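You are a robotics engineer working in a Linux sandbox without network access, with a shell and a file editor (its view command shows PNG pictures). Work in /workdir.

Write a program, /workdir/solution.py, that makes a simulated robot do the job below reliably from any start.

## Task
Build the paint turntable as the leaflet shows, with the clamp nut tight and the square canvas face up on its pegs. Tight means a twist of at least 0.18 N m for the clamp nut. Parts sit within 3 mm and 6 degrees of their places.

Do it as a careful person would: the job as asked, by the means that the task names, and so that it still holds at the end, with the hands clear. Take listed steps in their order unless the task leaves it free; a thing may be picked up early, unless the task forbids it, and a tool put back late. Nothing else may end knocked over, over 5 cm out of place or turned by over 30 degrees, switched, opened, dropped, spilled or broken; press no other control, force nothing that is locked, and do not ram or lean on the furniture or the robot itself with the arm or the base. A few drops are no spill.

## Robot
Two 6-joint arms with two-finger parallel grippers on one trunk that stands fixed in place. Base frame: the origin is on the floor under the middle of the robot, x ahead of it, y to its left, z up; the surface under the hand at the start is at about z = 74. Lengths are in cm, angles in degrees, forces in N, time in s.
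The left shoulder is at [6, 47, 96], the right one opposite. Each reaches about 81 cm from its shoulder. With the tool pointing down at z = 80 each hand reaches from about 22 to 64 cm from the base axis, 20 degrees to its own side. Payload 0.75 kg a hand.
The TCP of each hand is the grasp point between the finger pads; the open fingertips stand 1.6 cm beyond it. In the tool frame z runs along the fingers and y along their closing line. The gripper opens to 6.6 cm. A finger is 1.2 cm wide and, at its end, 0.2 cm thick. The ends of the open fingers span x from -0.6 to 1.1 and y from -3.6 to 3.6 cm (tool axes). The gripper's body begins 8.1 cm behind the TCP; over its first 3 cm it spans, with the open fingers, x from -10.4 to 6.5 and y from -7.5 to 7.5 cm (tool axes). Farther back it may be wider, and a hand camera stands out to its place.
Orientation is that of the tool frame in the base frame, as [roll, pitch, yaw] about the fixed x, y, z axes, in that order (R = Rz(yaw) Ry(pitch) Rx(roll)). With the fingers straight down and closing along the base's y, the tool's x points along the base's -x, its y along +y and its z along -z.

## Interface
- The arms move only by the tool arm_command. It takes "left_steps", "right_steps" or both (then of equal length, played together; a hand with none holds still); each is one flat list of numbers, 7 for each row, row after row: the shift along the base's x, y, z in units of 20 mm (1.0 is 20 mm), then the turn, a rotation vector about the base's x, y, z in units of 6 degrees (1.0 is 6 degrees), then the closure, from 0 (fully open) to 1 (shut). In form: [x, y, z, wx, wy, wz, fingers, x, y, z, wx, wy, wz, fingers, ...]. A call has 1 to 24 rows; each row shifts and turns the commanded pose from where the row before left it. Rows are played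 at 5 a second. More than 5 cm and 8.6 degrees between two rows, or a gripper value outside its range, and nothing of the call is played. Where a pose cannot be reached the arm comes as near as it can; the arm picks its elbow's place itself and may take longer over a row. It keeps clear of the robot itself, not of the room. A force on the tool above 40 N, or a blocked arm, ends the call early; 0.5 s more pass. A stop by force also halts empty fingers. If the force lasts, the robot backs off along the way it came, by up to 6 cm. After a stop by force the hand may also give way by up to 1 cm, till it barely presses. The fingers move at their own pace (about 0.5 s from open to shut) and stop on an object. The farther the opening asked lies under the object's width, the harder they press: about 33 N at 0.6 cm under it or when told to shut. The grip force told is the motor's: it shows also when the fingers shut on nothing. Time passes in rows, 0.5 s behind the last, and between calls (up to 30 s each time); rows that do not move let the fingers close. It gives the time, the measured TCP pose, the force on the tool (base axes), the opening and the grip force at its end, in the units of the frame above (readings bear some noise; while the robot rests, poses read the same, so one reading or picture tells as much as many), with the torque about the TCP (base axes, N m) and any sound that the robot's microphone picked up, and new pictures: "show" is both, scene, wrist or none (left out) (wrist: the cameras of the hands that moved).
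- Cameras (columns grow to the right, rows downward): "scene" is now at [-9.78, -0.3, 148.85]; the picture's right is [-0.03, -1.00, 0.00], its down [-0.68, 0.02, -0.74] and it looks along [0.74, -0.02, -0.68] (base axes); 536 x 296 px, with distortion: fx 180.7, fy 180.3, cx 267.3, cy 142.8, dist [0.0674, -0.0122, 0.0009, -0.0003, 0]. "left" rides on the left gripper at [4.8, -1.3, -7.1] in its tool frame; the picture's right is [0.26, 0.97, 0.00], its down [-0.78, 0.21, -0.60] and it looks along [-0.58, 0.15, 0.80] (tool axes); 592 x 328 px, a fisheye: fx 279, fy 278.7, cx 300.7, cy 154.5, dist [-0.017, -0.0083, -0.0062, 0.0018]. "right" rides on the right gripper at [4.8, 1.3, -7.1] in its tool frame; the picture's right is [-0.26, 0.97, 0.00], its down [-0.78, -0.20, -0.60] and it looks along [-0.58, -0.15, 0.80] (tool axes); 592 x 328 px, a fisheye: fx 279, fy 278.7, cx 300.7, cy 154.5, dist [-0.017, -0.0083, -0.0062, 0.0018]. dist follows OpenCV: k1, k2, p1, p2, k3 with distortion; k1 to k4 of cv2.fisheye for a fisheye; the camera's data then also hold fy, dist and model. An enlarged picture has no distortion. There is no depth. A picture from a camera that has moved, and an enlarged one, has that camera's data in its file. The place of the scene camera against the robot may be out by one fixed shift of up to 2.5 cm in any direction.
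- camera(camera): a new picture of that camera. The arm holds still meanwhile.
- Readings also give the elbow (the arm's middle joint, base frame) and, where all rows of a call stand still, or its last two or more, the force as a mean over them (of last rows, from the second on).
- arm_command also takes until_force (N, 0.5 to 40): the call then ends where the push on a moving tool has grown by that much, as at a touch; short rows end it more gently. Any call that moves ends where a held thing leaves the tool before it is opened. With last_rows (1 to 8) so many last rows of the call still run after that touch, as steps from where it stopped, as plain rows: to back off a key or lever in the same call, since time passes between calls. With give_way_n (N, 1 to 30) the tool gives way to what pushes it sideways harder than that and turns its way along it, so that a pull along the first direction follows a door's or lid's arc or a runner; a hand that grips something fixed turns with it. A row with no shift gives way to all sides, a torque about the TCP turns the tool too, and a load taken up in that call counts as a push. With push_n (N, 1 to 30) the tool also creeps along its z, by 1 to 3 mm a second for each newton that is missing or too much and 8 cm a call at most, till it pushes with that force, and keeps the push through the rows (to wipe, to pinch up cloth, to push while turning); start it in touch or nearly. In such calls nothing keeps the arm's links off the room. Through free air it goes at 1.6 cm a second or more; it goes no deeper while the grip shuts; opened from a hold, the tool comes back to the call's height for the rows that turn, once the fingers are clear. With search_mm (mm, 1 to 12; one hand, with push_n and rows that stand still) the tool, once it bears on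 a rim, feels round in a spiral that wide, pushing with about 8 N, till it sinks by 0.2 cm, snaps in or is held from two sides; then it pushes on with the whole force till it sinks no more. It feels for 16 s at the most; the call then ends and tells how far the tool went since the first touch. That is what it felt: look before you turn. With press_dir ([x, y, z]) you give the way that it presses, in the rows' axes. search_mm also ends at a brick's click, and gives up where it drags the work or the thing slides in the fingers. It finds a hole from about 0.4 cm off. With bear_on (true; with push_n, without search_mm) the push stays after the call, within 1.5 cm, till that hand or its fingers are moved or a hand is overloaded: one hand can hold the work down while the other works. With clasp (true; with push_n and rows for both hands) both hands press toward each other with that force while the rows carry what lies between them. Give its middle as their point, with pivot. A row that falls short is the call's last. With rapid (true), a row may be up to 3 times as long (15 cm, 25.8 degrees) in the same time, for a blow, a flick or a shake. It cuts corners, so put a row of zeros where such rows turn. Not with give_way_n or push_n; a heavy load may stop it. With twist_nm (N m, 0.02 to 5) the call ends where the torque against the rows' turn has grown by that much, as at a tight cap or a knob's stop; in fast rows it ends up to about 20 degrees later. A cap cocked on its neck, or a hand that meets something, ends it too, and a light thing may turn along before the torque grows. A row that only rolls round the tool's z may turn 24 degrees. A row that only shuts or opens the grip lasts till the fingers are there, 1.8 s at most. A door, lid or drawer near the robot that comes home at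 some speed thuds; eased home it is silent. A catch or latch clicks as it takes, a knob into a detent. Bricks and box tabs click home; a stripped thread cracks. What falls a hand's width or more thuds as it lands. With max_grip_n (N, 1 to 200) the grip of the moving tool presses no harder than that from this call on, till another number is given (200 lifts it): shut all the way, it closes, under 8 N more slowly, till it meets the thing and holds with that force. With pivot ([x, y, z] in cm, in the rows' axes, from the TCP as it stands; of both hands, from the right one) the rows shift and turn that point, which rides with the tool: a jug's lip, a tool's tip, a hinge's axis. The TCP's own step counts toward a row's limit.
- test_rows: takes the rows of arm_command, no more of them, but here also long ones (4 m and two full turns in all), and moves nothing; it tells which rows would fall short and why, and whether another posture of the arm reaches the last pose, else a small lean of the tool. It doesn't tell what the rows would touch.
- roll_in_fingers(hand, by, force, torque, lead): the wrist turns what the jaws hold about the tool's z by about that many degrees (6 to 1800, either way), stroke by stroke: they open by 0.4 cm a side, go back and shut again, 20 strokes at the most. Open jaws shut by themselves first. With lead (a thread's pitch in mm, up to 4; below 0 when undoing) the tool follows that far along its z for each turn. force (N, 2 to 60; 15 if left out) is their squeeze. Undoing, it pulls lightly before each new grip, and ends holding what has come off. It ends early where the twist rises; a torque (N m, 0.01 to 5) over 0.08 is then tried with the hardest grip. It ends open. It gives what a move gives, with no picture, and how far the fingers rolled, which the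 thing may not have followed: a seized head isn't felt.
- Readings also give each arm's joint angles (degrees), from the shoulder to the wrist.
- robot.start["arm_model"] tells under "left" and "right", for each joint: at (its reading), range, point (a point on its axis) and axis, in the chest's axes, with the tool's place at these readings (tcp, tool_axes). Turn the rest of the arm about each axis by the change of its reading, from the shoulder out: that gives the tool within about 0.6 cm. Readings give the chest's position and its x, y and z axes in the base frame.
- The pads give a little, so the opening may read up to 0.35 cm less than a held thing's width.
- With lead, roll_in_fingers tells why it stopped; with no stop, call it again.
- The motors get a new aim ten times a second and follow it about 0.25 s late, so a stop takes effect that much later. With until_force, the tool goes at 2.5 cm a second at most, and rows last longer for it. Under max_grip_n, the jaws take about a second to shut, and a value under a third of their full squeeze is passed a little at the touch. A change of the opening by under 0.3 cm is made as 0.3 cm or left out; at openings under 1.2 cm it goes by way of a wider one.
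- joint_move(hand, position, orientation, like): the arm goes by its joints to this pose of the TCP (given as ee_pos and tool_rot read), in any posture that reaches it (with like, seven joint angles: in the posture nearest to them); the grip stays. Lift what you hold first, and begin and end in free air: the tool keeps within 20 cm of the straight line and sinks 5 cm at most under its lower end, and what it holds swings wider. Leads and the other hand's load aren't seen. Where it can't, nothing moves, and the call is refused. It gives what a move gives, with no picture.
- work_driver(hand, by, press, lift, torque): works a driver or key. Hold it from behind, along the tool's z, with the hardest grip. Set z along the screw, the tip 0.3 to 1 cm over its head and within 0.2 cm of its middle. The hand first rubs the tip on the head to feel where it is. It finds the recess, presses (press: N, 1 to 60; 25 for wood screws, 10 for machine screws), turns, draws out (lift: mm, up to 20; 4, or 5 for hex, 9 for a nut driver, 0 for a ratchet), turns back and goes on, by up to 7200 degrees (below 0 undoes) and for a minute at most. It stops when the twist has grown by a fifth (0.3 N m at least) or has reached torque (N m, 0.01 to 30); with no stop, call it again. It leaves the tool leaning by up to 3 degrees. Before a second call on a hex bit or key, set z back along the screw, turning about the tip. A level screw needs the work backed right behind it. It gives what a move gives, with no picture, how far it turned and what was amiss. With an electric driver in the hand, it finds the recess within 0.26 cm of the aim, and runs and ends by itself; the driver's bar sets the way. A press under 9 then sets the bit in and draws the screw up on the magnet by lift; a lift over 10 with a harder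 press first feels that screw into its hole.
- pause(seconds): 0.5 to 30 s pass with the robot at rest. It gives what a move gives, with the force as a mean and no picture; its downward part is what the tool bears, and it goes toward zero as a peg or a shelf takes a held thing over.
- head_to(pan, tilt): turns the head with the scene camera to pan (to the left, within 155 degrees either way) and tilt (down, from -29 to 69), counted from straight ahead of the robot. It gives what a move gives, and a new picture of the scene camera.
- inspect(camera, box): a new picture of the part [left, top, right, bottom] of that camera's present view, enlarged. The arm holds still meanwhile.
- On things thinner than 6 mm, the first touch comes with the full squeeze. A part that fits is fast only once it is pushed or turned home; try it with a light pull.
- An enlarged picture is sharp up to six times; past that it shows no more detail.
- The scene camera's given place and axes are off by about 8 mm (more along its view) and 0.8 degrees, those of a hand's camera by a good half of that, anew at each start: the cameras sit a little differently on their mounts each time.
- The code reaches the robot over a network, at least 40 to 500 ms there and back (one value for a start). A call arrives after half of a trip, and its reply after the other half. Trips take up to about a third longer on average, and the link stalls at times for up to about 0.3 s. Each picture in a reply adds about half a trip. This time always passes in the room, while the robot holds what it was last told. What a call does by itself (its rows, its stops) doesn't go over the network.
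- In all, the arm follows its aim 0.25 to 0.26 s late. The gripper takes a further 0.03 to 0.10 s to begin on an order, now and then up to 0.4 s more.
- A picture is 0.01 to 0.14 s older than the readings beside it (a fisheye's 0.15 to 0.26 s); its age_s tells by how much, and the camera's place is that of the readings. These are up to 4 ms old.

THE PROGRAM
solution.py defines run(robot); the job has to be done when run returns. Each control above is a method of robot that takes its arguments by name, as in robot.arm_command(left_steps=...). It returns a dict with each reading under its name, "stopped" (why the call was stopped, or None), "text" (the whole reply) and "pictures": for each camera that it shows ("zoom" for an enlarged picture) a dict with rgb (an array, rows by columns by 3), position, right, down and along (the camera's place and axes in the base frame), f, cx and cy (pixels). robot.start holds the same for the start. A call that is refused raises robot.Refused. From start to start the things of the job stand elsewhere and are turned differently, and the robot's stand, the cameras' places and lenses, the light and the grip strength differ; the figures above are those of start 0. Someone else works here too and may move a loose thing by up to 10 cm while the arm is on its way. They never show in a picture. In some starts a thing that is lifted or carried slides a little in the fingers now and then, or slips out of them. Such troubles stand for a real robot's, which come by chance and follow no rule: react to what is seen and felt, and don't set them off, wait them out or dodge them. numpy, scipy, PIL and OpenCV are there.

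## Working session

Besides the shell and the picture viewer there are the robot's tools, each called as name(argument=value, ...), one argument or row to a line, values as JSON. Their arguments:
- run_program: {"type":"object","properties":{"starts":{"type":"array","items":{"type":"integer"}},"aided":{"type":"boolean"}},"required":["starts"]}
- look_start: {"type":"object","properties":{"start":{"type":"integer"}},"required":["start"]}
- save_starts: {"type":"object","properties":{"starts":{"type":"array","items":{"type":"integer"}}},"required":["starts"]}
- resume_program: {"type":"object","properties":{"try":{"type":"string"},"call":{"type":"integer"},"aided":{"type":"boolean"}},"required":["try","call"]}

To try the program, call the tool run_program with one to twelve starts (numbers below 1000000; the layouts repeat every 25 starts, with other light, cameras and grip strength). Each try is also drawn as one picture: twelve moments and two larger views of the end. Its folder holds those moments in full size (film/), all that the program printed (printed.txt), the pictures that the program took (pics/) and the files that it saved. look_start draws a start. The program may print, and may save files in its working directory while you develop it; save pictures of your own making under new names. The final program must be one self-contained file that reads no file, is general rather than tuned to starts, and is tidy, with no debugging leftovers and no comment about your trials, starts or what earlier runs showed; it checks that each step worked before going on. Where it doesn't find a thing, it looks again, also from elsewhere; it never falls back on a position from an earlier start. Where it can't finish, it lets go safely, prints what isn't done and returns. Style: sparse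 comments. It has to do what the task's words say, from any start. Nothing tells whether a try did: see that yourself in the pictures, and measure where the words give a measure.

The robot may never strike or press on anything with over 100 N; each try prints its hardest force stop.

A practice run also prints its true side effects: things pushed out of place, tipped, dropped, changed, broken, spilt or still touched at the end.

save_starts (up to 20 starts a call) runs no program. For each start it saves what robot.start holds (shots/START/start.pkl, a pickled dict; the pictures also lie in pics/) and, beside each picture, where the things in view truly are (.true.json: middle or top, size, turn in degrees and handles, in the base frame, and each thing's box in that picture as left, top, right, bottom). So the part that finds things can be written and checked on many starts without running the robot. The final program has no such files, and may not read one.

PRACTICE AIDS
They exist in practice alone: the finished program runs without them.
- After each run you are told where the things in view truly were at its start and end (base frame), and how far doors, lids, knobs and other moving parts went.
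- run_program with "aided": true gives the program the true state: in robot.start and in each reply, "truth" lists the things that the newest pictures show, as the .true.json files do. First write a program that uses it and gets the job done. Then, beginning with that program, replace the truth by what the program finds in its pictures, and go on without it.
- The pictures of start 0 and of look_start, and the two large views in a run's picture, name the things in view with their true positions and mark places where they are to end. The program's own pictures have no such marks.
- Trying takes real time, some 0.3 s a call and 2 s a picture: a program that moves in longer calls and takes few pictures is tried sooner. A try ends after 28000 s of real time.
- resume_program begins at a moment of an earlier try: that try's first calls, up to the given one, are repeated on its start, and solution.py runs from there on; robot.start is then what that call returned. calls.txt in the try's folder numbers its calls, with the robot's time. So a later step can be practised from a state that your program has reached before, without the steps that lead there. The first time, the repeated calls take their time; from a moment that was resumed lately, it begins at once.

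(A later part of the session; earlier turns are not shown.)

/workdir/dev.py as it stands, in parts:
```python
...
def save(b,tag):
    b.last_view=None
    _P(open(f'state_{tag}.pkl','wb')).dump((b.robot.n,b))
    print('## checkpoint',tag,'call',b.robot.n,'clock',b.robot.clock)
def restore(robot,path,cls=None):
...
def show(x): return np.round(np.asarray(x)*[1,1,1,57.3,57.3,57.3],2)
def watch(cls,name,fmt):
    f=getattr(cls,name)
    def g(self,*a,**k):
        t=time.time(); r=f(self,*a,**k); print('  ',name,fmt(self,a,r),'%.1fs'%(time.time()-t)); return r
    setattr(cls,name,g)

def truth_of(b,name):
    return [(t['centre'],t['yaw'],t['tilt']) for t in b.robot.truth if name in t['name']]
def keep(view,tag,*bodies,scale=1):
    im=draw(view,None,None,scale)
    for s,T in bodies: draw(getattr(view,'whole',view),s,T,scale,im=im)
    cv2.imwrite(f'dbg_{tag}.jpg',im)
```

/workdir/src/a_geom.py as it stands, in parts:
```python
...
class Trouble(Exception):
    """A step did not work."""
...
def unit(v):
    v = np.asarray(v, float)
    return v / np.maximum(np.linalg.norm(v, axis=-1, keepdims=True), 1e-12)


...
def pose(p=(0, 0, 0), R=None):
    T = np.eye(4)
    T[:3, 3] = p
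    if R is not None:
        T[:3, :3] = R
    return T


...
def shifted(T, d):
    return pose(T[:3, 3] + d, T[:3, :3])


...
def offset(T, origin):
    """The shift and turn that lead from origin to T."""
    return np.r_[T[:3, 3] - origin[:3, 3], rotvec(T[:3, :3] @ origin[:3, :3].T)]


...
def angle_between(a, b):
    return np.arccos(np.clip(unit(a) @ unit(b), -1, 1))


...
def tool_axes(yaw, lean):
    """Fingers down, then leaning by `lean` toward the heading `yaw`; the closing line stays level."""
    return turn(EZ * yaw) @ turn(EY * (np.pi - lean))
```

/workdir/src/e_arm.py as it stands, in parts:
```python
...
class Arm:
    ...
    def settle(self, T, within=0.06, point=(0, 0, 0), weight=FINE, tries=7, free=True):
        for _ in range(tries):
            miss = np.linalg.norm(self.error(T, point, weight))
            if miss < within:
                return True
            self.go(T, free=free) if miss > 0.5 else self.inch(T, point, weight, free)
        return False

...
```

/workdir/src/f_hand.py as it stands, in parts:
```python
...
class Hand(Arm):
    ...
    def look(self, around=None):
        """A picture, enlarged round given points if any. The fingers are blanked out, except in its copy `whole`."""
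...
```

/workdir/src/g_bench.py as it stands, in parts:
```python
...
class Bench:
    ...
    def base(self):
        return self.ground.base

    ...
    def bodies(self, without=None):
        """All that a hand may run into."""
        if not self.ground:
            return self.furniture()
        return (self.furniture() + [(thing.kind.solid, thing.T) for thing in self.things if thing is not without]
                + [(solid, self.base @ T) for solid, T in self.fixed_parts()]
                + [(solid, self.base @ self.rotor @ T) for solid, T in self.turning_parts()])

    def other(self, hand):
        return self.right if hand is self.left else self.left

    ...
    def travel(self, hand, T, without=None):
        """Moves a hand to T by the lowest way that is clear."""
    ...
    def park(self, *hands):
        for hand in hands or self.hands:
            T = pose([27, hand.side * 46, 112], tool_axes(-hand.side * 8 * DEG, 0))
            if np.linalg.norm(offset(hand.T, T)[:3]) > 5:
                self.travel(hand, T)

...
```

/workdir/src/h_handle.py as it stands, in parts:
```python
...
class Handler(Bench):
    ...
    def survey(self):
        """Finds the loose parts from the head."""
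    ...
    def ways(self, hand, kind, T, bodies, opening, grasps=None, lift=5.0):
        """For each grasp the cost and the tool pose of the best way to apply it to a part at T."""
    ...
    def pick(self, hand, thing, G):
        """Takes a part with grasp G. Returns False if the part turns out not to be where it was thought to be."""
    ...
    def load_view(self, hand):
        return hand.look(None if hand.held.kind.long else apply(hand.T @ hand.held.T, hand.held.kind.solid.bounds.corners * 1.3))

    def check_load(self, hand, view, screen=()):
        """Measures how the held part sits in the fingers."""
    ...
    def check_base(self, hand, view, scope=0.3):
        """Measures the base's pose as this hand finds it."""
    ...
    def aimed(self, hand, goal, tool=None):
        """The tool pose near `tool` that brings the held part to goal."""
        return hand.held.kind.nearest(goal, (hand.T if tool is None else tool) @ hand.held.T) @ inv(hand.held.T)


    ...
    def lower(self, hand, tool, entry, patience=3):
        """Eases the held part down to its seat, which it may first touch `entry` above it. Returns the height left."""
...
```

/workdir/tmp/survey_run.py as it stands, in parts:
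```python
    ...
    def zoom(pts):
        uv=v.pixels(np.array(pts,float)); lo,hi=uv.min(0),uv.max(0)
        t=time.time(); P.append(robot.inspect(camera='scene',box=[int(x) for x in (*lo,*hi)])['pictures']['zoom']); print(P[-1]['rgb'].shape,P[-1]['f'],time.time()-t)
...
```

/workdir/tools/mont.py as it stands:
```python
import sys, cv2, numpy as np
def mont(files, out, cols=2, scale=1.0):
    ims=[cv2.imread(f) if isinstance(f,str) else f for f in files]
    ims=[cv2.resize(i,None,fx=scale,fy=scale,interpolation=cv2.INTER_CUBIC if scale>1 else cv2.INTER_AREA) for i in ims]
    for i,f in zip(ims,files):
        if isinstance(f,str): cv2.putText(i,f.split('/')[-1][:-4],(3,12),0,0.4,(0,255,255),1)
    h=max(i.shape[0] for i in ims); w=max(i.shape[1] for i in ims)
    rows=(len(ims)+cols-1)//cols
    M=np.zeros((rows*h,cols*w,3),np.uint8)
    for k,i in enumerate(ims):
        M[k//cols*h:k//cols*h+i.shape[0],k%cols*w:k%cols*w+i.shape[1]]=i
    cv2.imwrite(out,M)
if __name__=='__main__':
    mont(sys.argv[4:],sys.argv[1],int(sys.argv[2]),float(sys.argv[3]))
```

```bash
cd /workdir && cat src/g_bench.py src/h_handle.py; cat solution.py
```

```text
# ---------------------------------------------------------------- the workplace

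def clearance(points, bodies):
    """For each set of points (x, y, z, room needed), how much more room than needed the bodies leave it."""
    flat_points = points.reshape(-1, 4)
    least = np.full(len(flat_points), 4.0)
    columns = np.ascontiguousarray(flat_points.T)
    for solid, T in bodies:
        corners = apply(T, solid.bounds.corners)
        near = np.ones(len(least), bool)
        for k in range(3):
            near &= (columns[k] + columns[3] > corners[:, k].min() - 3) & (columns[k] - columns[3] < corners[:, k].max() + 3)
        if near.any():
            least[near] = np.minimum(least[near], solid.distance(apply(inv(T), flat_points[near, :3])) - flat_points[near, 3])
    return least.reshape(points.shape[:-1]).min(-1)


class Bench:
    """Knows where everything stands, and moves the hands clear of it."""

    def __init__(self, robot):
        self.robot = robot
        self.hands = self.left, self.right = Hand(robot, "left"), Hand(robot, "right")
        self.ground, self.leaflet, self.head, self.wide = None, None, np.eye(4), None
        self.things, self.on_base, self.on_rotor = [], [], []
        self.rotor = pose(EZ * (BOSS + 1.0))

    @property
    def base(self):
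        return self.ground.base

    def furniture(self):
        room = [(PLATFORM_MODEL, pose()), (TABLE_MODEL, pose())]
        if self.ground:
            board = self.ground.board
            room += [(BOARD_MODEL, board), (SIDE_WALL_MODEL, board), (LEAFLET_MODEL, self.leaflet)]
            room += [(HOLDER_MODEL, board @ pose([-12.4, 20.6 + 4.7 * k, 0])) for k in range(4)]
        return room

    def fixed_parts(self):
        return BASE.members + [(thing.kind.solid, thing.T) for thing in self.on_base]

    def turning_parts(self):
        return [(thing.kind.solid, thing.T) for thing in self.on_rotor]

    def bodies(self, without=None):
        """All that a hand may run into."""
        if not self.ground:
            return self.furniture()
        return (self.furniture() + [(thing.kind.solid, thing.T) for thing in self.things if thing is not without]
                + [(solid, self.base @ T) for solid, T in self.fixed_parts()]
                + [(solid, self.base @ self.rotor @ T) for solid, T in self.turning_parts()])

    def other(self, hand):
        return self.right if hand is self.left else self.left

    def room(self, hand, joints, shape, bodies):
        """The spare room round a hand and its forearm in each posture."""
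        sets = []
        for q in joints:
            T = forward(hand.shoulder, q + hand.zero)
            forearm = np.linspace(apply(T, -HAND * EZ), elbow(hand.shoulder, q + hand.zero), 8)
            sets.append(np.vstack([np.c_[apply(T, shape[:, :3]), shape[:, 3]], np.c_[forearm, np.full(8, 4.0)]]))
        return clearance(np.array(sets), bodies)

    def raised(self, hand, T, z):
        """Joint angles for T lifted to height z and drawn in as far as the reach demands."""
        T = shifted(T, EZ * max(z - T[2, 3], 0))
        wrist = apply(T, -HAND * EZ) - hand.shoulder
        spare = np.sqrt(max(58.8 ** 2 - wrist[2] ** 2, 100)) - np.hypot(*wrist[:2])
        return hand.joints(shifted(T, flat(heading(wrist)) * min(spare, 0)))

    def line(self, hand, a, b):
        way = offset(forward(hand.shoulder, b), forward(hand.shoulder, a))
        n = int(max(np.linalg.norm(way[:3]) / 3.2, np.linalg.norm(way[3:]) / (7 * DEG), np.abs(b - a).max() / (7 * DEG))) + 1
        return list(np.linspace(a, b, n + 1)[1:])

    def travel(self, hand, T, without=None):
        """Moves a hand to T by the lowest way that is clear."""
        goal, shape, other = hand.joints(T), hand.shape(hand.gap), self.other(hand)
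        if hand.strain(goal) > 1:
            raise Trouble(f"the {hand.name} hand cannot get there")
        if hand.held:
            cloud = apply(hand.held.T, hand.held.kind.cloud)
            shape = np.vstack([shape, np.c_[cloud, np.zeros(len(cloud))]])
        bodies = self.bodies(without) + [(HAND_MODEL, other.T)] + other.load()
        start, best = hand.T, None
        for rise in (None, 0, 3, 6, 10, 15, 21):
            stops = [] if rise is None else [self.raised(hand, S, max(start[2, 3], T[2, 3]) + rise) for S in (start, T)]
            stops = [hand.read] + stops + [goal]
            path = [q for a, b in zip(stops, stops[1:]) if np.abs(b - a).max() > 1e-6 for q in self.line(hand, a, b) + [b]]
            checked = [hand.read] + [q for a, b in zip([hand.read] + path, path) for q in ((a + b) / 2, b)]
            spare = self.room(hand, checked, shape, bodies)
            places = np.array([forward(hand.shoulder, q)[:3, 3] for q in checked])
            needed = np.min([spare[k] + 0.2 * np.linalg.norm(places - places[k], axis=1) for k in (0, -1)], axis=0)
            lack = (np.minimum(needed, 1.6) - spare).max()
            if (np.array(checked) < JOINT_LOW).any() or (np.array(checked) > JOINT_HIGH).any():
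                continue
            if best is None or lack < best[0] - 0.1:
                best = lack, path, spare.min() - min(spare[0], spare[-1], 0.3)
            if lack < 0.25:
                break
        if best is None or best[2] < -0.25:
            raise Trouble(f"no clear way for the {hand.name} hand")
        if best[1]:
            hand.follow(best[1][:-1])

    def park(self, *hands):
        for hand in hands or self.hands:
            T = pose([27, hand.side * 46, 112], tool_axes(-hand.side * 8 * DEG, 0))
            if np.linalg.norm(offset(hand.T, T)[:3]) > 5:
                self.travel(hand, T)

    def overview(self, points=None):
        """A picture from the head, enlarged round given points if any."""
        if points is None:
            view = View(self.robot.camera(camera="scene")["pictures"]["scene"])
        else:
            uv = self.wide.pixels(apply(inv(self.head), points))
            box = np.r_[uv.min(0).clip(0), np.minimum(uv.max(0), [self.wide.width, self.wide.height])]
            view = View(self.robot.inspect(camera="scene", box=[int(v) for v in box])["pictures"]["zoom"])
        view.T = self.head @ view.T
        return view

    def find_station(self):
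        """Finds base, board, rack and leaflet from the head."""
        for hand in self.hands:
            hand.follow(self.line(hand, hand.read, self.raised(hand, hand.T, 108)))
        self.park()
        for pan, tilt in ((0, 46), (-12, 52), (12, 40)):
            self.wide = View(self.robot.head_to(pan=pan, tilt=tilt)["pictures"]["scene"])
            guess = bluest_square(self.wide)
            view = self.overview(apply(guess, Block((-20, -47, 0), (20, 47, 6)).corners))
            starts = search(view, STATION, [guess @ spin(a * DEG) for a in range(-8, 9, 2)], lattice(0.4, 3, 3, 2.1), 2, 4)
            fit = max((Fit([view], STATION, T, [2, 2, 2, 0.03, 0.03, 0.03], (6, 3, 3)) for T in starts), key=lambda f: f.score)
            if fit.score > 0.55:
                break
        else:
            raise Trouble("the base was not found")
        self.ground = Ground(level(fit.T, BOARD))
        self.head = self.base @ inv(fit.T)
        view = self.overview()
        starts = search(view, LEAFLET_MODEL, [self.base @ pose([26, 0, TABLE - BOARD]) @ spin(a * DEG) for a in range(-24, 25, 3)],
                        lattice(1, 8, 22, 0), 1, 3)
        self.leaflet = max((Fit([view], LEAFLET_MODEL, T, [2, 2, 0.01, 0.001, 0.001, 0.1], (4, 3)) for T in starts),
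                           key=lambda f: f.score).T
        self.things = [Thing(WALL, self.base @ T) for T in RACKED_WALLS] + [Thing(CANVAS, self.base @ RACKED_CANVAS)]

    def find_mount(self, hand):
        """Shows the fingers to their camera before a bright background."""
        for place, yaw in (((-4, 30), 0), ((0, 22), 35), ((-8, 36), -20)):
            T = pose([*apply(self.base, [place[0], place[1] * hand.side, 0])[:2], 100], tool_axes(-hand.side * yaw * DEG, 0))
            self.travel(hand, forward(hand.shoulder, self.raised(hand, T, 100) + hand.zero))
            hand.mount = np.eye(4)
            if hand.find_mount() > 0.55:
                return
        raise Trouble(f"the {hand.name} hand's camera does not find the fingers")

    def sight_station(self, hand):
        """The station's pose in the tool's frame, looked for within all that the arm may be off."""
        view = hand.look()
        eye = pose(view.T[:3, 3])
        poses = [eye @ pose(R=turn(w)) @ inv(eye) @ self.base for w in lattice(3.5 * DEG, *[7.1 * DEG] * 3)[::2]]
        for halves in ((2, 2, 1), (6, 6, 3)):
            starts = search(view, COARSE_STATION, poses, lattice(1.0, *halves), 6, 5)
            fit = max((Fit([view], COARSE_STATION, T, [2, 2, 2, 0.1, 0.1, 0.1], (14, 6)) for T in starts), key=lambda f: f.score)
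            fit = Fit([view], STATION, fit.T, [2, 2, 2, 0.1, 0.1, 0.1], (5, 3))
            if fit.score > 0.55 and fit.count > 500:
                return inv(hand.T) @ fit.T
        return None

    def calibrate(self):
        """Finds what each joint's reading lacks, and the station's true place, from several views of it."""
        sightings = []
        for hand in self.hands:
            self.find_mount(hand)
            for back, aside, height, swivel, lean in ((20, 0, 100, 0, 5), (12, 10, 98, -45, 0), (12, -8, 98, 40, 20),
                                                      (32, 6, 100, -10, 25), (22, -16, 101, 35, 0)):
                way = heading(self.base[:3, 3] - hand.shoulder)
                place = self.base[:3, 3] - flat(way) * back - flat(way + np.pi / 2) * aside * hand.side
                T = pose([*place[:2], height], tool_axes(way - hand.side * swivel * DEG, lean * DEG))
                self.travel(hand, forward(hand.shoulder, self.raised(hand, T, height) + hand.zero))
                seen = self.sight_station(hand)
                if seen is not None:
                    sightings.append((hand, hand.read, seen))
                    self.adjust(sightings)
            if sum(sighting[0] is hand for sighting in sightings) < 3:
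                raise Trouble(f"the {hand.name} hand's camera does not find the base")
            self.park(hand)

    def adjust(self, sightings):
        def misses(x):
            board = pose([x[0], x[1], BOARD], turn(EZ * x[2]))
            zeros = dict(zip(self.hands, x[3:].reshape(2, 6)))
            errors = [offset(forward(hand.shoulder, q + zeros[hand]) @ seen, board) / np.repeat([0.15, 0.25 * DEG], 3)
                      for hand, q, seen in sightings]
            return np.r_[np.concatenate(errors), x[3:] / (np.tile([1.5, 1.5, 1.5, 3, 3, 5], 2) * DEG), (x[:3] - start[:3]) / [3, 3, 0.03]]

        start = np.r_[self.base[:2, 3], heading(self.base[:3, 0]), self.left.zero, self.right.zero]
        x = least_squares(misses, start, loss="soft_l1", f_scale=2, x_scale="jac").x
        self.left.zero, self.right.zero = x[3:].reshape(2, 6)
        move = pose([x[0], x[1], BOARD], turn(EZ * x[2])) @ inv(self.base)
        self.ground, self.leaflet, self.head = Ground(move @ self.base), move @ self.leaflet, move @ self.head
        for thing in self.things:
            thing.T = move @ thing.T


# ---------------------------------------------------------------- taking and setting down

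class Handler(Bench):
    """Finds loose parts, takes them and sets them down."""

    def blinds(self):
        """What may hide a loose part from a camera."""
        return Group([(PLATFORM_MODEL, pose()), (LEAFLET_MODEL, self.leaflet)]
                     + [(solid, self.base @ T) for solid, T in self.fixed_parts()[1:]]
                     + [(solid, self.base @ self.rotor @ T) for solid, T in self.turning_parts()]
                     + [(thing.kind.solid, thing.T) for thing in self.things if thing.kind not in LOOSE])

    def wanted(self, kind):
        return kind.count - sum(thing.kind is kind for thing in self.on_base + self.on_rotor)

    def survey(self):
        """Finds the loose parts from the head."""
        self.park()
        found = []
        for x, y in itertools.product((-10, 12), (12, 42)):
            centre, halves = apply(self.ground.board, [x, y, 0]), np.array([14, 19])
            view = self.overview(centre + Block(np.r_[-halves, -1], np.r_[halves, 3]).corners)
            plan = Plan(view, centre, halves, self.ground, self.blinds())
            found += [thing for kind in LOOSE if self.wanted(kind) for thing in plan.find(kind, 3 + kind.count)]
        self.things = [thing for thing in self.things if thing.kind not in LOOSE] + sort_out(found, self.wanted)

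    def spot(self, hand, thing, scope):
        """Looks for a part within `scope` of where it was, and notes where it is."""
        kind = thing.kind
        halves = np.full(2, scope + kind.radius + 2.5)
        view = hand.look(thing.middle + Block(np.r_[1 - halves, -1], np.r_[halves - 1, 1]).corners if scope < 4 and not kind.long else None)
        plan = Plan(view, thing.middle, halves, self.ground, self.blinds(), 0.08 if scope < 4 and not kind.long else 0.12)
        found = [other for other in plan.find(kind, 4) if np.linalg.norm(other.middle - thing.middle) < scope and other.score > 0.25]
        self.last_view = view
        if found:
            best = max(found, key=lambda other: other.score - 0.03 * np.linalg.norm(other.middle - thing.middle))
            thing.T, thing.score = kind.nearest(best.T, thing.T), best.score
        return bool(found)

    def ways(self, hand, kind, T, bodies, opening, grasps=None, lift=5.0):
        """For each grasp the cost and the tool pose of the best way to apply it to a part at T."""
        grasps = kind.grasps if grasps is None else grasps
        tools = [T @ S @ G for G in grasps for S in kind.turns]
        joints = [hand.joints(tool) for tool in tools]
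        cost = np.array([3 * hand.strain(q) if hand.strain(q) <= 1 else np.inf for q in joints])
        cost += [1.5 * (1 + tool[2, 2]) + 0.1 * abs(q[5]) for tool, q in zip(tools, joints)]
        shape = hand.shape(min(kind.width + opening, OPENING))
        floors = [body for body in bodies if body[0] in (TABLE_MODEL, BOARD_MODEL, PLATE_MODEL)]
        others = [body for body in bodies if body[0] not in (TABLE_MODEL, BOARD_MODEL, PLATE_MODEL)] + [(kind.solid, T)]
        for rise in (0, lift / 2, lift):
            some = np.flatnonzero(np.isfinite(cost))
            if len(some):
                postures = [hand.joints(shifted(tools[i], EZ * rise)) for i in some]
                spare = self.room(hand, postures, shape, others)
                low = self.room(hand, postures, shape, floors) if rise == 0 else 1
                cost[some] += ramp(spare, 0.7, 0) + 6 * ramp(low, 0.04, -0.12)
                cost[some[(np.minimum(spare, low) < -0.12) | (np.array([hand.strain(q) for q in postures]) > 1)]] = np.inf
        cost = cost.reshape(len(grasps), -1)
        return cost.min(1), [tools[i * cost.shape[1] + k] for i, k in enumerate(cost.argmin(1))]

    def pick(self, hand, thing, G):
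        """Takes a part with grasp G. Returns False if the part turns out not to be where it was thought to be."""
        kind = thing.kind
        for height, scope in ((6.5, 3.0), (2.2, 1.2)):
            for opening in (2.0, 1.2):
                cost, tools = self.ways(hand, kind, thing.T, self.bodies(thing), opening, [G])
                if np.isfinite(cost[0]):
                    break
            else:
                return False
            tool = tools[0]
            hand.closure = 1 - min(kind.width + opening, OPENING) / OPENING
            self.travel(hand, shifted(tool, EZ * height))
            before = thing.T
            if not (self.spot(hand, thing, scope) or self.spot(hand, thing, 13)):
                raise Trouble(f"the {kind.name} is not where it was")
            if np.linalg.norm(thing.T[:3, 3] - before[:3, 3]) > scope or angle_between(thing.T[:3, 2], before[:3, 2]) > 25 * DEG:
                return False
        tool = thing.T @ inv(before) @ tool
        hand.go(tool, step=1.2, free=False)
        hand.settle(tool, 0.15, weight=(1, 1, 1.5, 1, 1, 1), tries=4, free=False)
        hand.fingers(0)
        if not hand.gripping(kind.width):
            raise Trouble(f"the fingers missed the {kind.name}")
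        self.things.remove(thing)
        hand.held = Thing(kind, inv(tool) @ thing.T)
        hand.go(shifted(hand.T, EZ * 4.5), step=1.5)
        self.check_load(hand, self.load_view(hand))
        return True

    def load_view(self, hand):
        return hand.look(None if hand.held.kind.long else apply(hand.T @ hand.held.T, hand.held.kind.solid.bounds.corners * 1.3))

    def check_load(self, hand, view, screen=()):
        """Measures how the held part sits in the fingers."""
        kind, T = hand.held.kind, hand.T @ hand.held.T
        if not hand.gripping(kind.width):
            hand.held = None
            raise Trouble(f"the {kind.name} slipped out of the fingers")
        screen = Group(hand.finger_bodies() + list(screen))
        pad = hand.T @ pose([0.2, 0, 1.1])
        starts = [pad @ pose(R=turn(EY * a * DEG)) @ inv(pad) @ T for a in (-16, -8, 0, 8, 16)]
        starts = [T] + search(view.whole, kind.solid, starts, lattice(0.1, 0.7, 0, 0.7) @ pad[:3, :3].T, int(view.f[0] / 150) + 1, 3, screen)
        sigma = play(pad, T, [0.4, 0.04, 0.4, 0.025, 0.2, 0.025])
        fit = max((Fit([view.whole], kind.solid, S, sigma, (int(view.f[0] / 70) + 4, 4), T, screen) for S in starts), key=lambda f: f.score)
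        hand.held = Thing(kind, inv(hand.T) @ fit.T, fit.score)
        self.last_view = view
        return fit.score

    def check_base(self, hand, view, scope=0.3):
        """Measures the base's pose as this hand finds it."""
        body = Group(self.fixed_parts())
        screen = Group(hand.load() + [(solid, self.base @ self.rotor @ T) for solid, T in self.turning_parts()])
        starts = [self.base] + search(view, body, [self.base], lattice(0.15, *[scope] * 3), 3, 2, screen)
        fit = max((Fit([view], body, T, [0.4, 0.4, 0.4, 0.015, 0.015, 0.015], (8, 4), self.base, screen) for T in starts), key=lambda f: f.score)
        if fit.score > 0.4:
            self.ground.base = fit.T
        return fit.score

    def aimed(self, hand, goal, tool=None):
        """The tool pose near `tool` that brings the held part to goal."""
        return hand.held.kind.nearest(goal, (hand.T if tool is None else tool) @ hand.held.T) @ inv(hand.held.T)


    def vantage(self, hand, point, across, bodies, distances=(17, 21, 26)):
        """The best tool pose from which this hand's camera sees a point at right angles to the direction `across`."""
        camera, options = hand.mount @ hand.lens.T, []
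        ray = camera[:3, :3] @ unit([0, -0.25, 1])
        for yaw, lean, distance in itertools.product(range(-100, 101, 10), (20, 32, 44, 56), distances):
            R = tool_axes(yaw * DEG, lean * DEG)
            eye = point - R @ ray * distance
            T = pose(eye - R @ camera[:3, 3], R)
            strain = hand.strain(hand.joints(T))
            if strain < 0.8:
                options.append((strain + 3 * abs(flat(heading(R @ ray)) @ across) + 0.03 * distance + 0.01 * abs(lean - 44), T, eye))
        shape, seen = hand.shape(OPENING), point + lattice(1.5, 1.5, 1.5, 0) + 0.2 * EZ
        for _, T, eye in sorted(options, key=lambda option: option[0]):
            if self.room(hand, [hand.joints(T)], shape, bodies)[0] > 1.5:
                return T
        return None

    def check_rotor(self, hand, view, scope):
        """Measures the turntable's pose, which may have turned by `scope`."""
        body, T = Group(self.turning_parts()), self.base @ self.rotor
        screen = Group(hand.load() + [(HAND_MODEL, self.other(hand).T)])
        angles = lattice(3 * DEG, scope)[:, 0]
        starts = [T] + search(view, body, [T @ spin(a) for a in angles], lattice(0.08, 0.17, 0.17, 0.09), int(view.f[0] / 200) + 1, 3, screen)
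        sigma = play(T, T, [0.1, 0.1, 0.1, 0.01, 0.01, 0.5])
        fit = max((Fit([view], body, S, sigma, (int(view.f[0] / 100) + 4, 4), T, screen) for S in starts), key=lambda f: f.score)
        if fit.score > 0.3:
            self.rotor = inv(self.base) @ fit.T
        self.last_view = view
        return fit.score

    def lower(self, hand, tool, entry, patience=3):
        """Eases the held part down to its seat, which it may first touch `entry` above it. Returns the height left."""
        point = hand.held.T[:3, 3]
        tool = shifted(tool, -0.06 * flat(heading(tool[:3, 3] - hand.shoulder)))
        stuck, waited, lowest = 0, 0, np.inf
        while True:
            miss = hand.error(tool, point, 1)
            height = -miss[2]
            if height > entry + 0.05 and np.hypot(*miss[:2]) > 0.1 and waited < 6:
                waited += 1
                hand.inch(shifted(tool, EZ * max(height - 0.1, entry + 0.3)), point)
                continue
            stuck, lowest = (0, height) if height < lowest - 0.08 else (stuck + 1, lowest)
            if height < 0.1 or stuck >= patience + 3 * (height > entry + 0.15):
                return height
            step = (0.22 if height > entry - 0.6 else 0.4) + 0.05 * stuck
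            hand.inch(shifted(tool, EZ * max(height - step, -0.15)), point, (1, 1, 1, 3, 3, 3), free=height > entry + 0.15)

    def press(self, hand, R, tip, goal, most):
        """Bears straight down with a point of the tool till it sinks no more. Returns its height over the point `goal`."""
        force, aside, stuck, lowest = 0.0, np.zeros(3), 0, np.inf
        while stuck < 2:
            height = apply(hand.T, tip)[2] - goal[2]
            if height < -0.5:
                break
            target = goal + EZ * max(height - 0.35, -0.4)
            hand.lean_on(pose(target + aside - R @ tip, R), -EZ * force, tip)
            short = target - apply(hand.T, tip)
            stuck, lowest = (stuck + (force >= most), lowest) if height > lowest - 0.1 else (0, height)
            force, aside = np.clip(force - 11 * short[2], 0, most), np.clip(aside + 0.6 * short * [1, 1, 0], -0.6, 0.6)
        height = apply(hand.T, tip)[2] - goal[2]
        hand.lean_on(hand.T, -EZ * force / 3, tip)
        return height

import sys,time; sys.path.insert(0,'/workdir')
from dev import *
def run(robot):
    b=restore(robot,'/workdir/runs/033_start0/state_tip.pkl',Handler)
    o=b.left; h=b.right; P=apply(b.base,[0,0,SPINDLE]); ims=[]
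    old=h.friction; h.friction=Friction(); h.friction.state[:,0]=old.state[:6]
    o.closure=0; o.go(shifted(o.T,[-6,8,4]))
    l0=Arm.lean_on
    def lo(s,T,F,p):
        l0(s,T,F,p); o.snap([0,0,592,328]); print((inv(b.base)@s.T@pose(p))[:3,3].round(2),'%.0f'%-F[2],s.reply['right_mean force'],truth_of(b,'bearing')[0][0][2],truth_of(b,'bearing')[0][2])
    Arm.lean_on=lo
    tip=np.array([0.7,0,1.7]); R=tool_axes(heading(P-h.shoulder),20*DEG); at=lambda z: pose(apply(b.base,[0,0,z])-R@tip,R)
    h.closure=1-2.0/6.6; h.go(shifted(h.T,EZ*4),at(9)); b.check_base(h,h.look()); h.settle(at(5.9),0.07,tip)
    print(b.press(h,R,tip,apply(b.base,[0,0,2.8]),27))
    h.go(shifted(h.T,EZ*5),free=False); b.on_base.append(Thing(BEARING,pose(EZ*BOSS))); b.park(); save(b,'bearing')
```

View /workdir/start0/pics/000_scene.png

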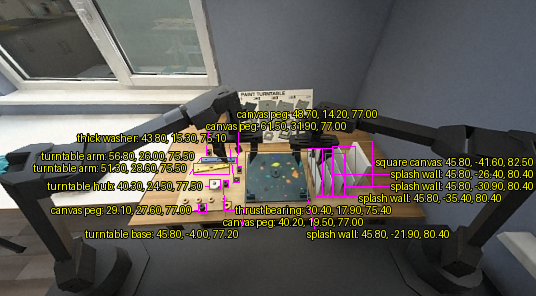

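```bash
cd /workdir && cat > solution.py <<'E'
import sys,time; sys.path.insert(0,'/workdir')
from dev import *
def run(robot):
    b=restore(robot,'/workdir/runs/038_start0/state_bearing.pkl',Handler)
    watch(Handler,'check_load',lambda s,a,r:'%.2f'%r+str(show(offset(a[0].held.T,pose()))))
    watch(Handler,'check_base',lambda s,a,r:'%.2f'%r+str(show(offset(s.base,s.ground.board))))
    watch(Handler,'spot',lambda s,a,r:str(r)+' %.2f'%a[1].score+str(a[1].T[:3,3]))
    watch(Arm,'inch',lambda s,a,r:str(show(offset(s.T,a[0])))+str(s.T[2,3].round(2)))
    print([(t.kind.name,t.T[:3,3].round(1)) for t in b.things])
    thing=[t for t in b.things if t.kind is HUB][0]; goal=lambda: b.base@b.rotor
    best=None
    for h in b.hands:
        c1,t1=b.ways(h,HUB,thing.T,b.bodies(thing),1.2); c2,t2=b.ways(h,HUB,goal(),b.bodies(thing),0.8)
        print(h.name,c1,c2)
        i=np.argmin(c1+c2)
        if best is None or (c1+c2)[i]<best[0]: best=((c1+c2)[i],h,i,t2[i])
    _,h,i,tool=best; print(h.name,i)
    print(b.pick(h,thing,HUB.grasps[i])); keep(b.last_view,'load0',(HUB.solid,h.T@h.held.T))
    entry=1.8
    tool=b.aimed(h,goal(),tool)
    b.travel(h,shifted(tool,EZ*(entry+1.6)))
    b.check_load(h,b.load_view(h)); b.check_base(h,h.look())
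    tool=b.aimed(h,goal(),tool)
    h.settle(shifted(tool,EZ*(entry+0.6)),0.12,h.held.T[:3,3])
    b.check_load(h,b.load_view(h)); keep(b.last_view,'load1',(HUB.solid,h.T@h.held.T),(BASE,b.base)); b.check_base(h,h.look())
    tool=b.aimed(h,goal(),tool)
    b.tool=tool; save(b,'hubhover')
    print('left',b.lower(h,tool,entry))
    b.check_load(h,b.load_view(h)); keep(b.last_view,'load2',(HUB.solid,h.T@h.held.T),(BASE,b.base))
    print(truth_of(b,'hub'),inv(b.base)@h.T@h.held.T)
    save(b,'hublow')
E
```

```text
(no output)
```

resume_program(
  try="038_start0",
  call=137,
  aided=true,
)

```text
start 0: the program crashed; ended at 234 s after 3 calls; force stops 0; side effects: none; picture: runs/039_start0/film.png
truly, at the start (base frame, cm): thrust bearing middle [30.4, 17.9, 75.4], turned 171.0 degrees; turntable hub middle [40.3, 24.5, 77.5], turned -90.0 degrees; turntable arm middle [51.3, 28.6, 75.5], turned -80.0 degrees; turntable arm middle [56.8, 26.0, 75.5], turned -90.0 degrees; thick washer middle [43.8, 15.3, 75.1], turned 20.0 degrees; canvas peg middle [40.2, 19.5, 77.0], turned -88.0 degrees; canvas peg middle [61.5, 31.9, 77.0], turned -167.0 degrees; canvas peg middle [48.7, 14.2, 77.0], turned -155.0 degrees; canvas peg middle [29.1, 27.6, 77.0], turned 117.0 degrees; square canvas middle [45.8, -41.6, 82.5], turned -90.0 degrees; splash wall middle [45.8, -21.9, 80.4], turned 0.0 degrees; splash wall middle [45.8, -26.4, 80.4], turned 0.0 degrees; splash wall middle [45.8, -30.9, 80.4], turned 0.0 degrees; splash wall middle [45.8, -35.4, 80.4], turned 0.0 degrees; clamp nut middle [63.6, 27.0, 75.2], turned 63.0 degrees; turntable base middle [45.8, -4.0, 77.2], turned -90.0 degrees
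truly, at the end (base frame, cm): thrust bearing middle [45.8, -4.0, 77.2], turned 135.0 degrees; turntable hub middle [38.1, 30.6, 77.5], turned -90.0 degrees; turntable arm middle [51.3, 28.6, 75.5], turned -80.0 degrees; turntable arm middle [56.8, 26.0, 75.5], turned -90.0 degrees; thick washer middle [43.8, 15.3, 75.1], turned 20.0 degrees; canvas peg middle [40.2, 19.5, 77.0], turned -88.0 degrees; canvas peg middle [61.5, 31.9, 77.0], turned -167.0 degrees; canvas peg middle [48.7, 14.2, 77.0], turned -155.0 degrees; canvas peg middle [29.1, 27.6, 77.0], turned 117.0 degrees; square canvas middle [45.8, -41.6, 82.5], turned -90.0 degrees; splash wall middle [45.8, -21.8, 80.4], turned 0.0 degrees; splash wall middle [45.8, -26.3, 80.4], turned 0.0 degrees; splash wall middle [45.8, -30.8, 80.4], turned 0.0 degrees; splash wall middle [45.8, -35.3, 80.4], turned 0.0 degrees; clamp nut middle [63.6, 27.0, 75.2], turned 63.0 degrees; turntable base middle [45.8, -4.0, 77.2], turned -90.0 degrees
[('wall', array([ 46.1, -21.5,  74.9])), ('wall', array([ 46.1, -26. ,  74.9])), ('wall', array([ 46.1, -30.5,  74.9])), ('wall', array([ 46.1, -35. ,  74.9])), ('canvas', array([ 46.2, -42. ,  82.5])), ('yellow arm', array([51.4, 29.1, 74.9])), ('washer', array([43.9, 15.7, 74.9])), ('peg', array([48.9, 14.6, 74.8])), ('peg', array([61.7, 32.5, 74.8])), ('peg', array([29.2, 28. , 74.8])), ('hub', array([40.5, 25. , 74.9])), ('peg', array([40.4, 19.9, 74.8])), ('blue arm', array([56.9, 26.5, 74.9])), ('clamp nut', array([63.3, 27.5, 74.7]))]
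left [ inf  inf 0.57 0.42 0.32 0.22 0.16 0.1  0.08 0.21 0.31 0.4  0.5  0.66 0.83 2.36  inf] [ inf  inf 1.9  1.51 1.69 2.63  inf  inf  inf  inf 2.91 1.58 1.27 1.88 1.98 2.34 2.01]
right [inf inf inf inf inf inf inf inf inf inf inf inf inf inf inf inf inf] [ inf  inf 0.93 0.79 0.71 0.69 1.06 2.22 2.86 1.18 0.42 0.52 0.69 0.88 1.06 1.27 1.46]
left 12
   spot False 0.64[40.54 24.98 74.9 ] 1.0s
   spot False 0.64[40.54 24.98 74.9 ] 1.2s
Traceback (most recent call last):
  File "solution.py", line 18, in run
    print(b.pick(h,thing,HUB.grasps[i])); keep(b.last_view,'load0',(HUB.solid,h.T@h.held.T))
          ~~~~~~^^^^^^^^^^^^^^^^^^^^^^^
  File "/workdir/src/h_handle.py", line 76, in pick
    raise Trouble(f"the {kind.name} is not where it was")
dev.Trouble: the hub is not where it was
```

```bash
cd /workdir && ls runs/039_start0 runs/039_start0/pics | tail -20 && python3 tools/mont.py tmp/m.png 2 1 $(ls runs/039_start0/pics/*.png | tail -2)
```

```text
runs/039_start0:
calls.txt
film
film.png
pics
printed.txt
solution.py

runs/039_start0/pics:
175_zoom.json
175_zoom.png
176_left.json
176_left.png
```

View /workdir/tmp/m.png

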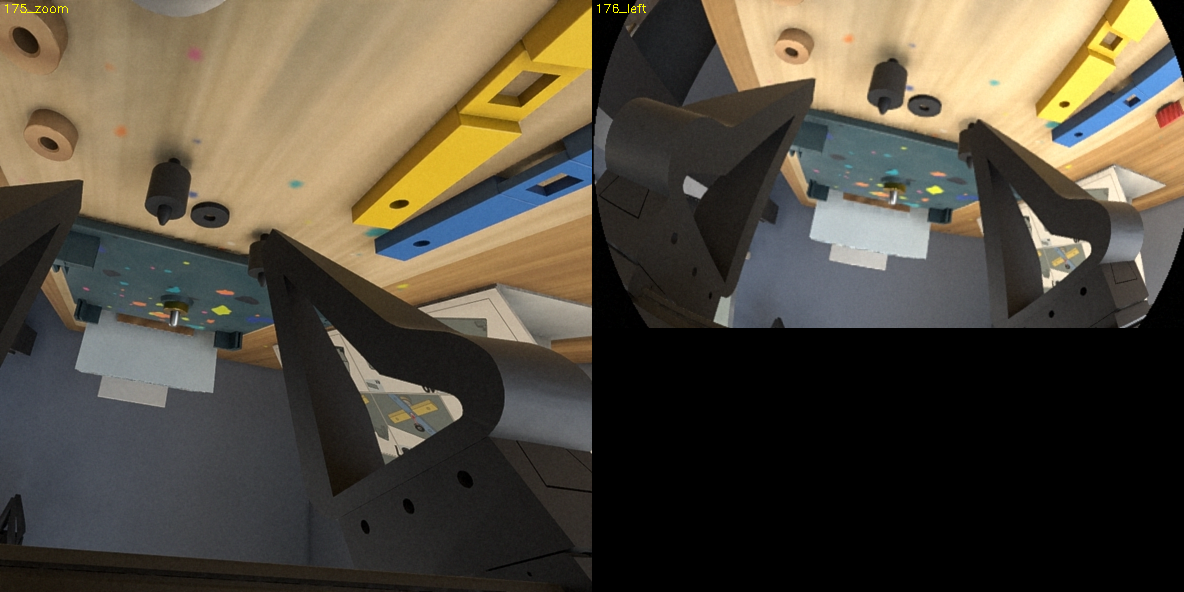

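```bash
cd /workdir && python3 - <<'E'
import re
s=open('src/h_handle.py').read()
s=s.replace("self.travel(hand, shifted(tool, EZ * height))\n            before","self.travel(hand, shifted(tool, unit(EZ - 2 * tool[:3, 2]) * height))\n            before")
open('src/h_handle.py','w').write(s)
s=open('solution.py').read()
s=s.replace("    print([(t.kind.name","    b.travel(b.left,pose([38,28,92],tool_axes(-0.5,0.3))); b.survey(); save(b,'resurvey')\n    print([(t.kind.name")
open('solution.py','w').write(s)
E
```

```text
(no output)
```

resume_program(
  try="038_start0",
  call=137,
  aided=true,
)

```text
start 0: the program crashed; ended at 250 s after 9 calls; force stops 0; side effects: none; picture: runs/040_start0/film.png
truly, at the start (base frame, cm): thrust bearing middle [30.4, 17.9, 75.4], turned 171.0 degrees; turntable hub middle [40.3, 24.5, 77.5], turned -90.0 degrees; turntable arm middle [51.3, 28.6, 75.5], turned -80.0 degrees; turntable arm middle [56.8, 26.0, 75.5], turned -90.0 degrees; thick washer middle [43.8, 15.3, 75.1], turned 20.0 degrees; canvas peg middle [40.2, 19.5, 77.0], turned -88.0 degrees; canvas peg middle [61.5, 31.9, 77.0], turned -167.0 degrees; canvas peg middle [48.7, 14.2, 77.0], turned -155.0 degrees; canvas peg middle [29.1, 27.6, 77.0], turned 117.0 degrees; square canvas middle [45.8, -41.6, 82.5], turned -90.0 degrees; splash wall middle [45.8, -21.9, 80.4], turned 0.0 degrees; splash wall middle [45.8, -26.4, 80.4], turned 0.0 degrees; splash wall middle [45.8, -30.9, 80.4], turned 0.0 degrees; splash wall middle [45.8, -35.4, 80.4], turned 0.0 degrees; clamp nut middle [63.6, 27.0, 75.2], turned 63.0 degrees; turntable base middle [45.8, -4.0, 77.2], turned -90.0 degrees
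truly, at the end (base frame, cm): thrust bearing middle [45.8, -4.0, 77.2], turned 135.0 degrees; turntable hub middle [38.1, 30.6, 77.5], turned -90.0 degrees; turntable arm middle [51.3, 28.6, 75.5], turned -80.0 degrees; turntable arm middle [56.8, 26.0, 75.5], turned -90.0 degrees; thick washer middle [43.8, 15.3, 75.1], turned 20.0 degrees; canvas peg middle [40.2, 19.5, 77.0], turned -88.0 degrees; canvas peg middle [61.5, 31.9, 77.0], turned -167.0 degrees; canvas peg middle [48.7, 14.2, 77.0], turned -155.0 degrees; canvas peg middle [29.1, 27.6, 77.0], turned 117.0 degrees; square canvas middle [45.8, -41.6, 82.5], turned -90.0 degrees; splash wall middle [45.8, -21.8, 80.4], turned 0.0 degrees; splash wall middle [45.8, -26.3, 80.4], turned 0.0 degrees; splash wall middle [45.8, -30.8, 80.4], turned 0.0 degrees; splash wall middle [45.8, -35.3, 80.4], turned 0.0 degrees; clamp nut middle [63.6, 27.0, 75.2], turned 63.0 degrees; turntable base middle [45.8, -4.0, 77.2], turned -90.0 degrees
## checkpoint resurvey call 143 clock 234.4
[('wall', array([ 46.1, -21.5,  74.9])), ('wall', array([ 46.1, -26. ,  74.9])), ('wall', array([ 46.1, -30.5,  74.9])), ('wall', array([ 46.1, -35. ,  74.9])), ('canvas', array([ 46.2, -42. ,  82.5])), ('yellow arm', array([51.4, 29.1, 74.9])), ('washer', array([43.9, 15.7, 74.9])), ('peg', array([48.9, 14.6, 74.8])), ('peg', array([61.7, 32.5, 74.8])), ('hub', array([40.5, 25. , 74.9])), ('peg', array([29.2, 28. , 74.8])), ('peg', array([40.4, 19.9, 74.8])), ('blue arm', array([56.8, 26.5, 74.9])), ('clamp nut', array([63.3, 27.5, 74.7]))]
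left [ inf  inf 0.56 0.42 0.32 0.22 0.16 0.1  0.08 0.21 0.31 0.4  0.5  0.66 0.83 2.14  inf] [ inf  inf 1.9  1.51 1.69 2.63  inf  inf  inf  inf 2.91 1.58 1.27 1.88 1.98 2.34 2.01]
right [inf inf inf inf inf inf inf inf inf inf inf inf inf inf inf inf inf] [ inf  inf 0.93 0.79 0.71 0.69 1.06 2.22 2.86 1.18 0.42 0.52 0.69 0.88 1.06 1.27 1.46]
left 12
   spot False 0.64[40.54 24.98 74.89] 1.4s
   spot False 0.64[40.54 24.98 74.89] 1.6s
Traceback (most recent call last):
  File "solution.py", line 19, in run
    print(b.pick(h,thing,HUB.grasps[i])); keep(b.last_view,'load0',(HUB.solid,h.T@h.held.T))
          ~~~~~~^^^^^^^^^^^^^^^^^^^^^^^
  File "/workdir/src/h_handle.py", line 76, in pick
    raise Trouble(f"the {kind.name} is not where it was")
dev.Trouble: the hub is not where it was
```

```bash
cd /workdir && cat > src/i_build.py <<'E'
# ---------------------------------------------------------------- building

class Builder(Handler):

    def plan(self, thing, goal):
        """The cheapest way to carry a part straight to goal: its cost, the hand, the grasp and the tool's last pose."""
        bodies, options = self.bodies(thing), [(np.inf, None, None, None)]
        for hand in self.hands:
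            take = self.ways(hand, thing.kind, thing.T, bodies, 1.2)[0]
            grasps = [G for G, cost in zip(thing.kind.grasps, take) if np.isfinite(cost)]
            if grasps:
                put, tools = self.ways(hand, thing.kind, goal, bodies, 0.6, grasps)
                options += zip(take[np.isfinite(take)] + 1.5 * put, itertools.repeat(hand), grasps, tools)
        return min(options, key=lambda option: option[0])

    def fetch(self, kind, goals):
        """Takes a part so that it can be put at one of the goals. Returns the hand and its pose there."""
        for _ in range(6):
            plans = [(*self.plan(thing, goal), thing) for thing in self.things if thing.kind is kind for goal in goals]
            cost, hand, G, tool, thing = min(plans, key=lambda plan: plan[0])
            print('plan', cost, hand.name, np.degrees(angle_between(tool[:3,2],-EZ)), G[:3,3])
            self.park(self.other(hand))
            try:
                if self.pick(hand, thing, G):
                    return hand, tool
            except Trouble as e:
                print(e)
                self.survey()
        raise Trouble(f"the {kind.name} cannot be taken")

    def measure(self, hand):
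        self.check_load(hand, self.load_view(hand))
        self.check_base(hand, hand.look())
E
cat > solution.py <<'E'
import sys,time; sys.path.insert(0,'/workdir')
from dev import *
def run(robot):
    b=restore(robot,'/workdir/runs/038_start0/state_bearing.pkl',Builder)
    watch(Handler,'check_load',lambda s,a,r:'%.2f'%r+str(show(offset(a[0].held.T,pose()))))
    watch(Handler,'check_base',lambda s,a,r:'%.2f'%r+str(show(offset(s.base,s.ground.board))))
    watch(Handler,'spot',lambda s,a,r:str(r)+' %.2f'%a[1].score+str(a[1].T[:3,3]))
    watch(Arm,'inch',lambda s,a,r:str(show(offset(s.T,a[0])))+str(s.T[2,3].round(2)))
    goal=lambda: b.base@b.rotor
    h,tool=b.fetch(HUB,[goal()]); keep(b.last_view,'load0',(HUB.solid,h.T@h.held.T))
    entry=1.8
    tool=b.aimed(h,goal(),tool)
    b.travel(h,shifted(tool,EZ*(entry+1.6)))
    b.measure(h)
    tool=b.aimed(h,goal(),tool)
    h.settle(shifted(tool,EZ*(entry+0.6)),0.12,h.held.T[:3,3])
    b.measure(h); keep(b.last_view,'load1',(HUB.solid,h.T@h.held.T),(BASE,b.base))
    tool=b.aimed(h,goal(),tool)
    b.tool=tool; save(b,'hubhover')
    print('left',b.lower(h,tool,entry))
    b.check_load(h,b.load_view(h)); keep(b.last_view,'load2',(HUB.solid,h.T@h.held.T),(BASE,b.base))
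    print(truth_of(b,'hub'),inv(b.base)@h.T@h.held.T)
    save(b,'hublow')
E
```

```text
(no output)
```

resume_program(
  try="038_start0",
  call=137,
  aided=true,
)

```text
start 0: the program ran to its end; ended at 313 s after 45 calls; force stops 0; side effects: spin hub is still touched; picture: runs/041_start0/film.png
truly, at the start (base frame, cm): thrust bearing middle [30.4, 17.9, 75.4], turned 171.0 degrees; turntable hub middle [40.3, 24.5, 77.5], turned -90.0 degrees; turntable arm middle [51.3, 28.6, 75.5], turned -80.0 degrees; turntable arm middle [56.8, 26.0, 75.5], turned -90.0 degrees; thick washer middle [43.8, 15.3, 75.1], turned 20.0 degrees; canvas peg middle [40.2, 19.5, 77.0], turned -88.0 degrees; canvas peg middle [61.5, 31.9, 77.0], turned -167.0 degrees; canvas peg middle [48.7, 14.2, 77.0], turned -155.0 degrees; canvas peg middle [29.1, 27.6, 77.0], turned 117.0 degrees; square canvas middle [45.8, -41.6, 82.5], turned -90.0 degrees; splash wall middle [45.8, -21.9, 80.4], turned 0.0 degrees; splash wall middle [45.8, -26.4, 80.4], turned 0.0 degrees; splash wall middle [45.8, -30.9, 80.4], turned 0.0 degrees; splash wall middle [45.8, -35.4, 80.4], turned 0.0 degrees; clamp nut middle [63.6, 27.0, 75.2], turned 63.0 degrees; turntable base middle [45.8, -4.0, 77.2], turned -90.0 degrees
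truly, at the end (base frame, cm): thrust bearing middle [45.8, -4.0, 77.2], turned 135.0 degrees; turntable hub middle [45.8, -4.1, 80.3], turned -166.0 degrees; turntable arm middle [51.3, 28.6, 75.5], turned -80.0 degrees; turntable arm middle [56.8, 26.0, 75.5], turned -90.0 degrees; thick washer middle [43.8, 15.3, 75.1], turned 20.0 degrees; canvas peg middle [40.2, 19.5, 77.0], turned -88.0 degrees; canvas peg middle [61.5, 31.9, 77.0], turned -167.0 degrees; canvas peg middle [29.1, 27.6, 77.0], turned 117.0 degrees; square canvas middle [45.8, -41.6, 82.5], turned -90.0 degrees; splash wall middle [45.8, -21.8, 80.4], turned 0.0 degrees; splash wall middle [45.8, -26.3, 80.4], turned 0.0 degrees; splash wall middle [45.8, -30.8, 80.4], turned 0.0 degrees; splash wall middle [45.8, -35.3, 80.4], turned 0.0 degrees; clamp nut middle [63.6, 27.0, 75.2], turned 63.0 degrees; turntable base middle [45.8, -4.0, 77.2], turned -90.0 degrees; turntable board middle [45.8, -4.0, 75.4], turned -90.0 degrees
plan 2.6202427525115755 left 33.94687103075729 [-0.39  0.    2.94]
   spot False 0.64[40.54 24.98 74.9 ] 1.2s
   spot False 0.64[40.54 24.98 74.9 ] 1.7s
the hub is not where it was
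plan 2.6467982155760073 left 33.94687103075729 [-0.39  0.    2.94]
   spot True 0.54[37.65 30.87 75.11] 1.3s
   spot True 0.34[38.19 31.06 75.2 ] 1.2s
   inch [ 0.03  0.02 -0.07  0.   -0.32  0.13]78.07 1.1s
   check_load 0.62[   1.37   -0.06    2.49   56.55 -136.08  -17.44] 0.2s
   check_load 0.57[   1.62    0.02    2.31   54.16 -130.23  -19.86] 0.2s
   check_base 0.64[ 0.25 -0.18  0.16  0.05 -0.18  0.22] 0.2s
   inch [ 0.01  0.2  -0.16  0.14  0.33 -0.26]82.91 4.5s
   inch [ 0.02  0.17 -0.11  0.14  0.21 -0.4 ]82.95 2.0s
   inch [ 0.02  0.08 -0.08 -0.26  0.31 -0.26]82.98 1.3s
   check_load 0.57[   1.58    0.03    2.27   54.26 -130.56  -19.7 ] 0.2s
   check_base 0.69[ 0.25 -0.18  0.21  0.11 -0.3   0.29] 0.3s
## checkpoint hubhover call 164 clock 285.5
   inch [ 0.03 -0.07  0.17 -1.19 -0.19 -0.56]82.93 1.9s
   inch [ 0.03 -0.06  0.08 -1.16 -0.16 -0.55]82.91 1.6s
   inch [-0.05  0.06 -0.01 -0.57  0.06 -0.7 ]82.81 1.5s
   inch [-0.13  0.06  0.08 -0.9   0.02 -0.79]82.67 1.5s
   inch [-0.1   0.15 -0.09 -0.01  0.45 -0.27]82.67 3.4s
   inch [ 0.07  0.08  0.05 -0.42  0.03 -0.19]82.81 2.8s
   inch [-0.01 -0.03  0.16 -0.97 -0.02 -0.4 ]82.7 1.5s
   inch [-0.07  0.09 -0.01 -0.83 -0.01 -0.5 ]82.47 2.9s
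   inch [-0.06  0.01  0.12 -1.02 -0.12 -0.77]82.37 4.3s
   inch [-0.04  0.02 -0.01 -1.19 -0.2  -0.44]82.15 4.3s
   inch [-0.06  0.01  0.04 -1.06 -0.13 -0.62]81.97 4.4s
   inch [-0.07 -0.   -0.12 -0.77 -0.03 -0.85]81.63 4.1s
   inch [-0.07 -0.02 -0.13 -0.86 -0.15 -0.58]81.11 3.9s
   inch [ 0.01 -0.07  0.23 -0.6  -0.58 -1.08]80.94 4.2s
   inch [ 0.03 -0.07  0.39 -0.68 -0.64 -0.94]80.94 4.0s
   inch [ 0.02 -0.07  0.43 -0.67 -0.71 -1.07]80.94 4.3s
   inch [ 0.03 -0.1   0.41 -0.7  -0.84 -0.87]80.93 5.0s
left 0.26996483310522024
   check_load 0.63[   1.61   -0.01    2.27   53.56 -129.39  -20.11] 0.2s
[([45.8, -4.1, 80.3], -166.0, 0)] [[ 0.24  0.97  0.01 -0.  ]
 [-0.97  0.24 -0.   -0.12]
 [-0.   -0.01  1.    3.05]
 [ 0.    0.    0.    1.  ]]
## checkpoint hublow call 182 clock 312.7
```

```bash
cd /workdir && cat > tmp/v1.py <<'E'
import sys; sys.path.insert(0,'/workdir')
from dev import *
import glob
fs=sorted(glob.glob('runs/041_start0/pics/*zoom.png'))
print(fs)
mont([fs[-1],'runs/041_start0/dbg_load2.jpg',fs[-5],'runs/041_start0/dbg_load0.jpg'],'tmp/m.png',2,1.3)
E
python3 tmp/v1.py
```

```text
['runs/041_start0/pics/175_zoom.png', 'runs/041_start0/pics/179_zoom.png', 'runs/041_start0/pics/180_zoom.png', 'runs/041_start0/pics/181_zoom.png', 'runs/041_start0/pics/182_zoom.png', 'runs/041_start0/pics/185_zoom.png', 'runs/041_start0/pics/188_zoom.png', 'runs/041_start0/pics/194_zoom.png', 'runs/041_start0/pics/196_zoom.png', 'runs/041_start0/pics/203_zoom.png', 'runs/041_start0/pics/223_zoom.png']
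```

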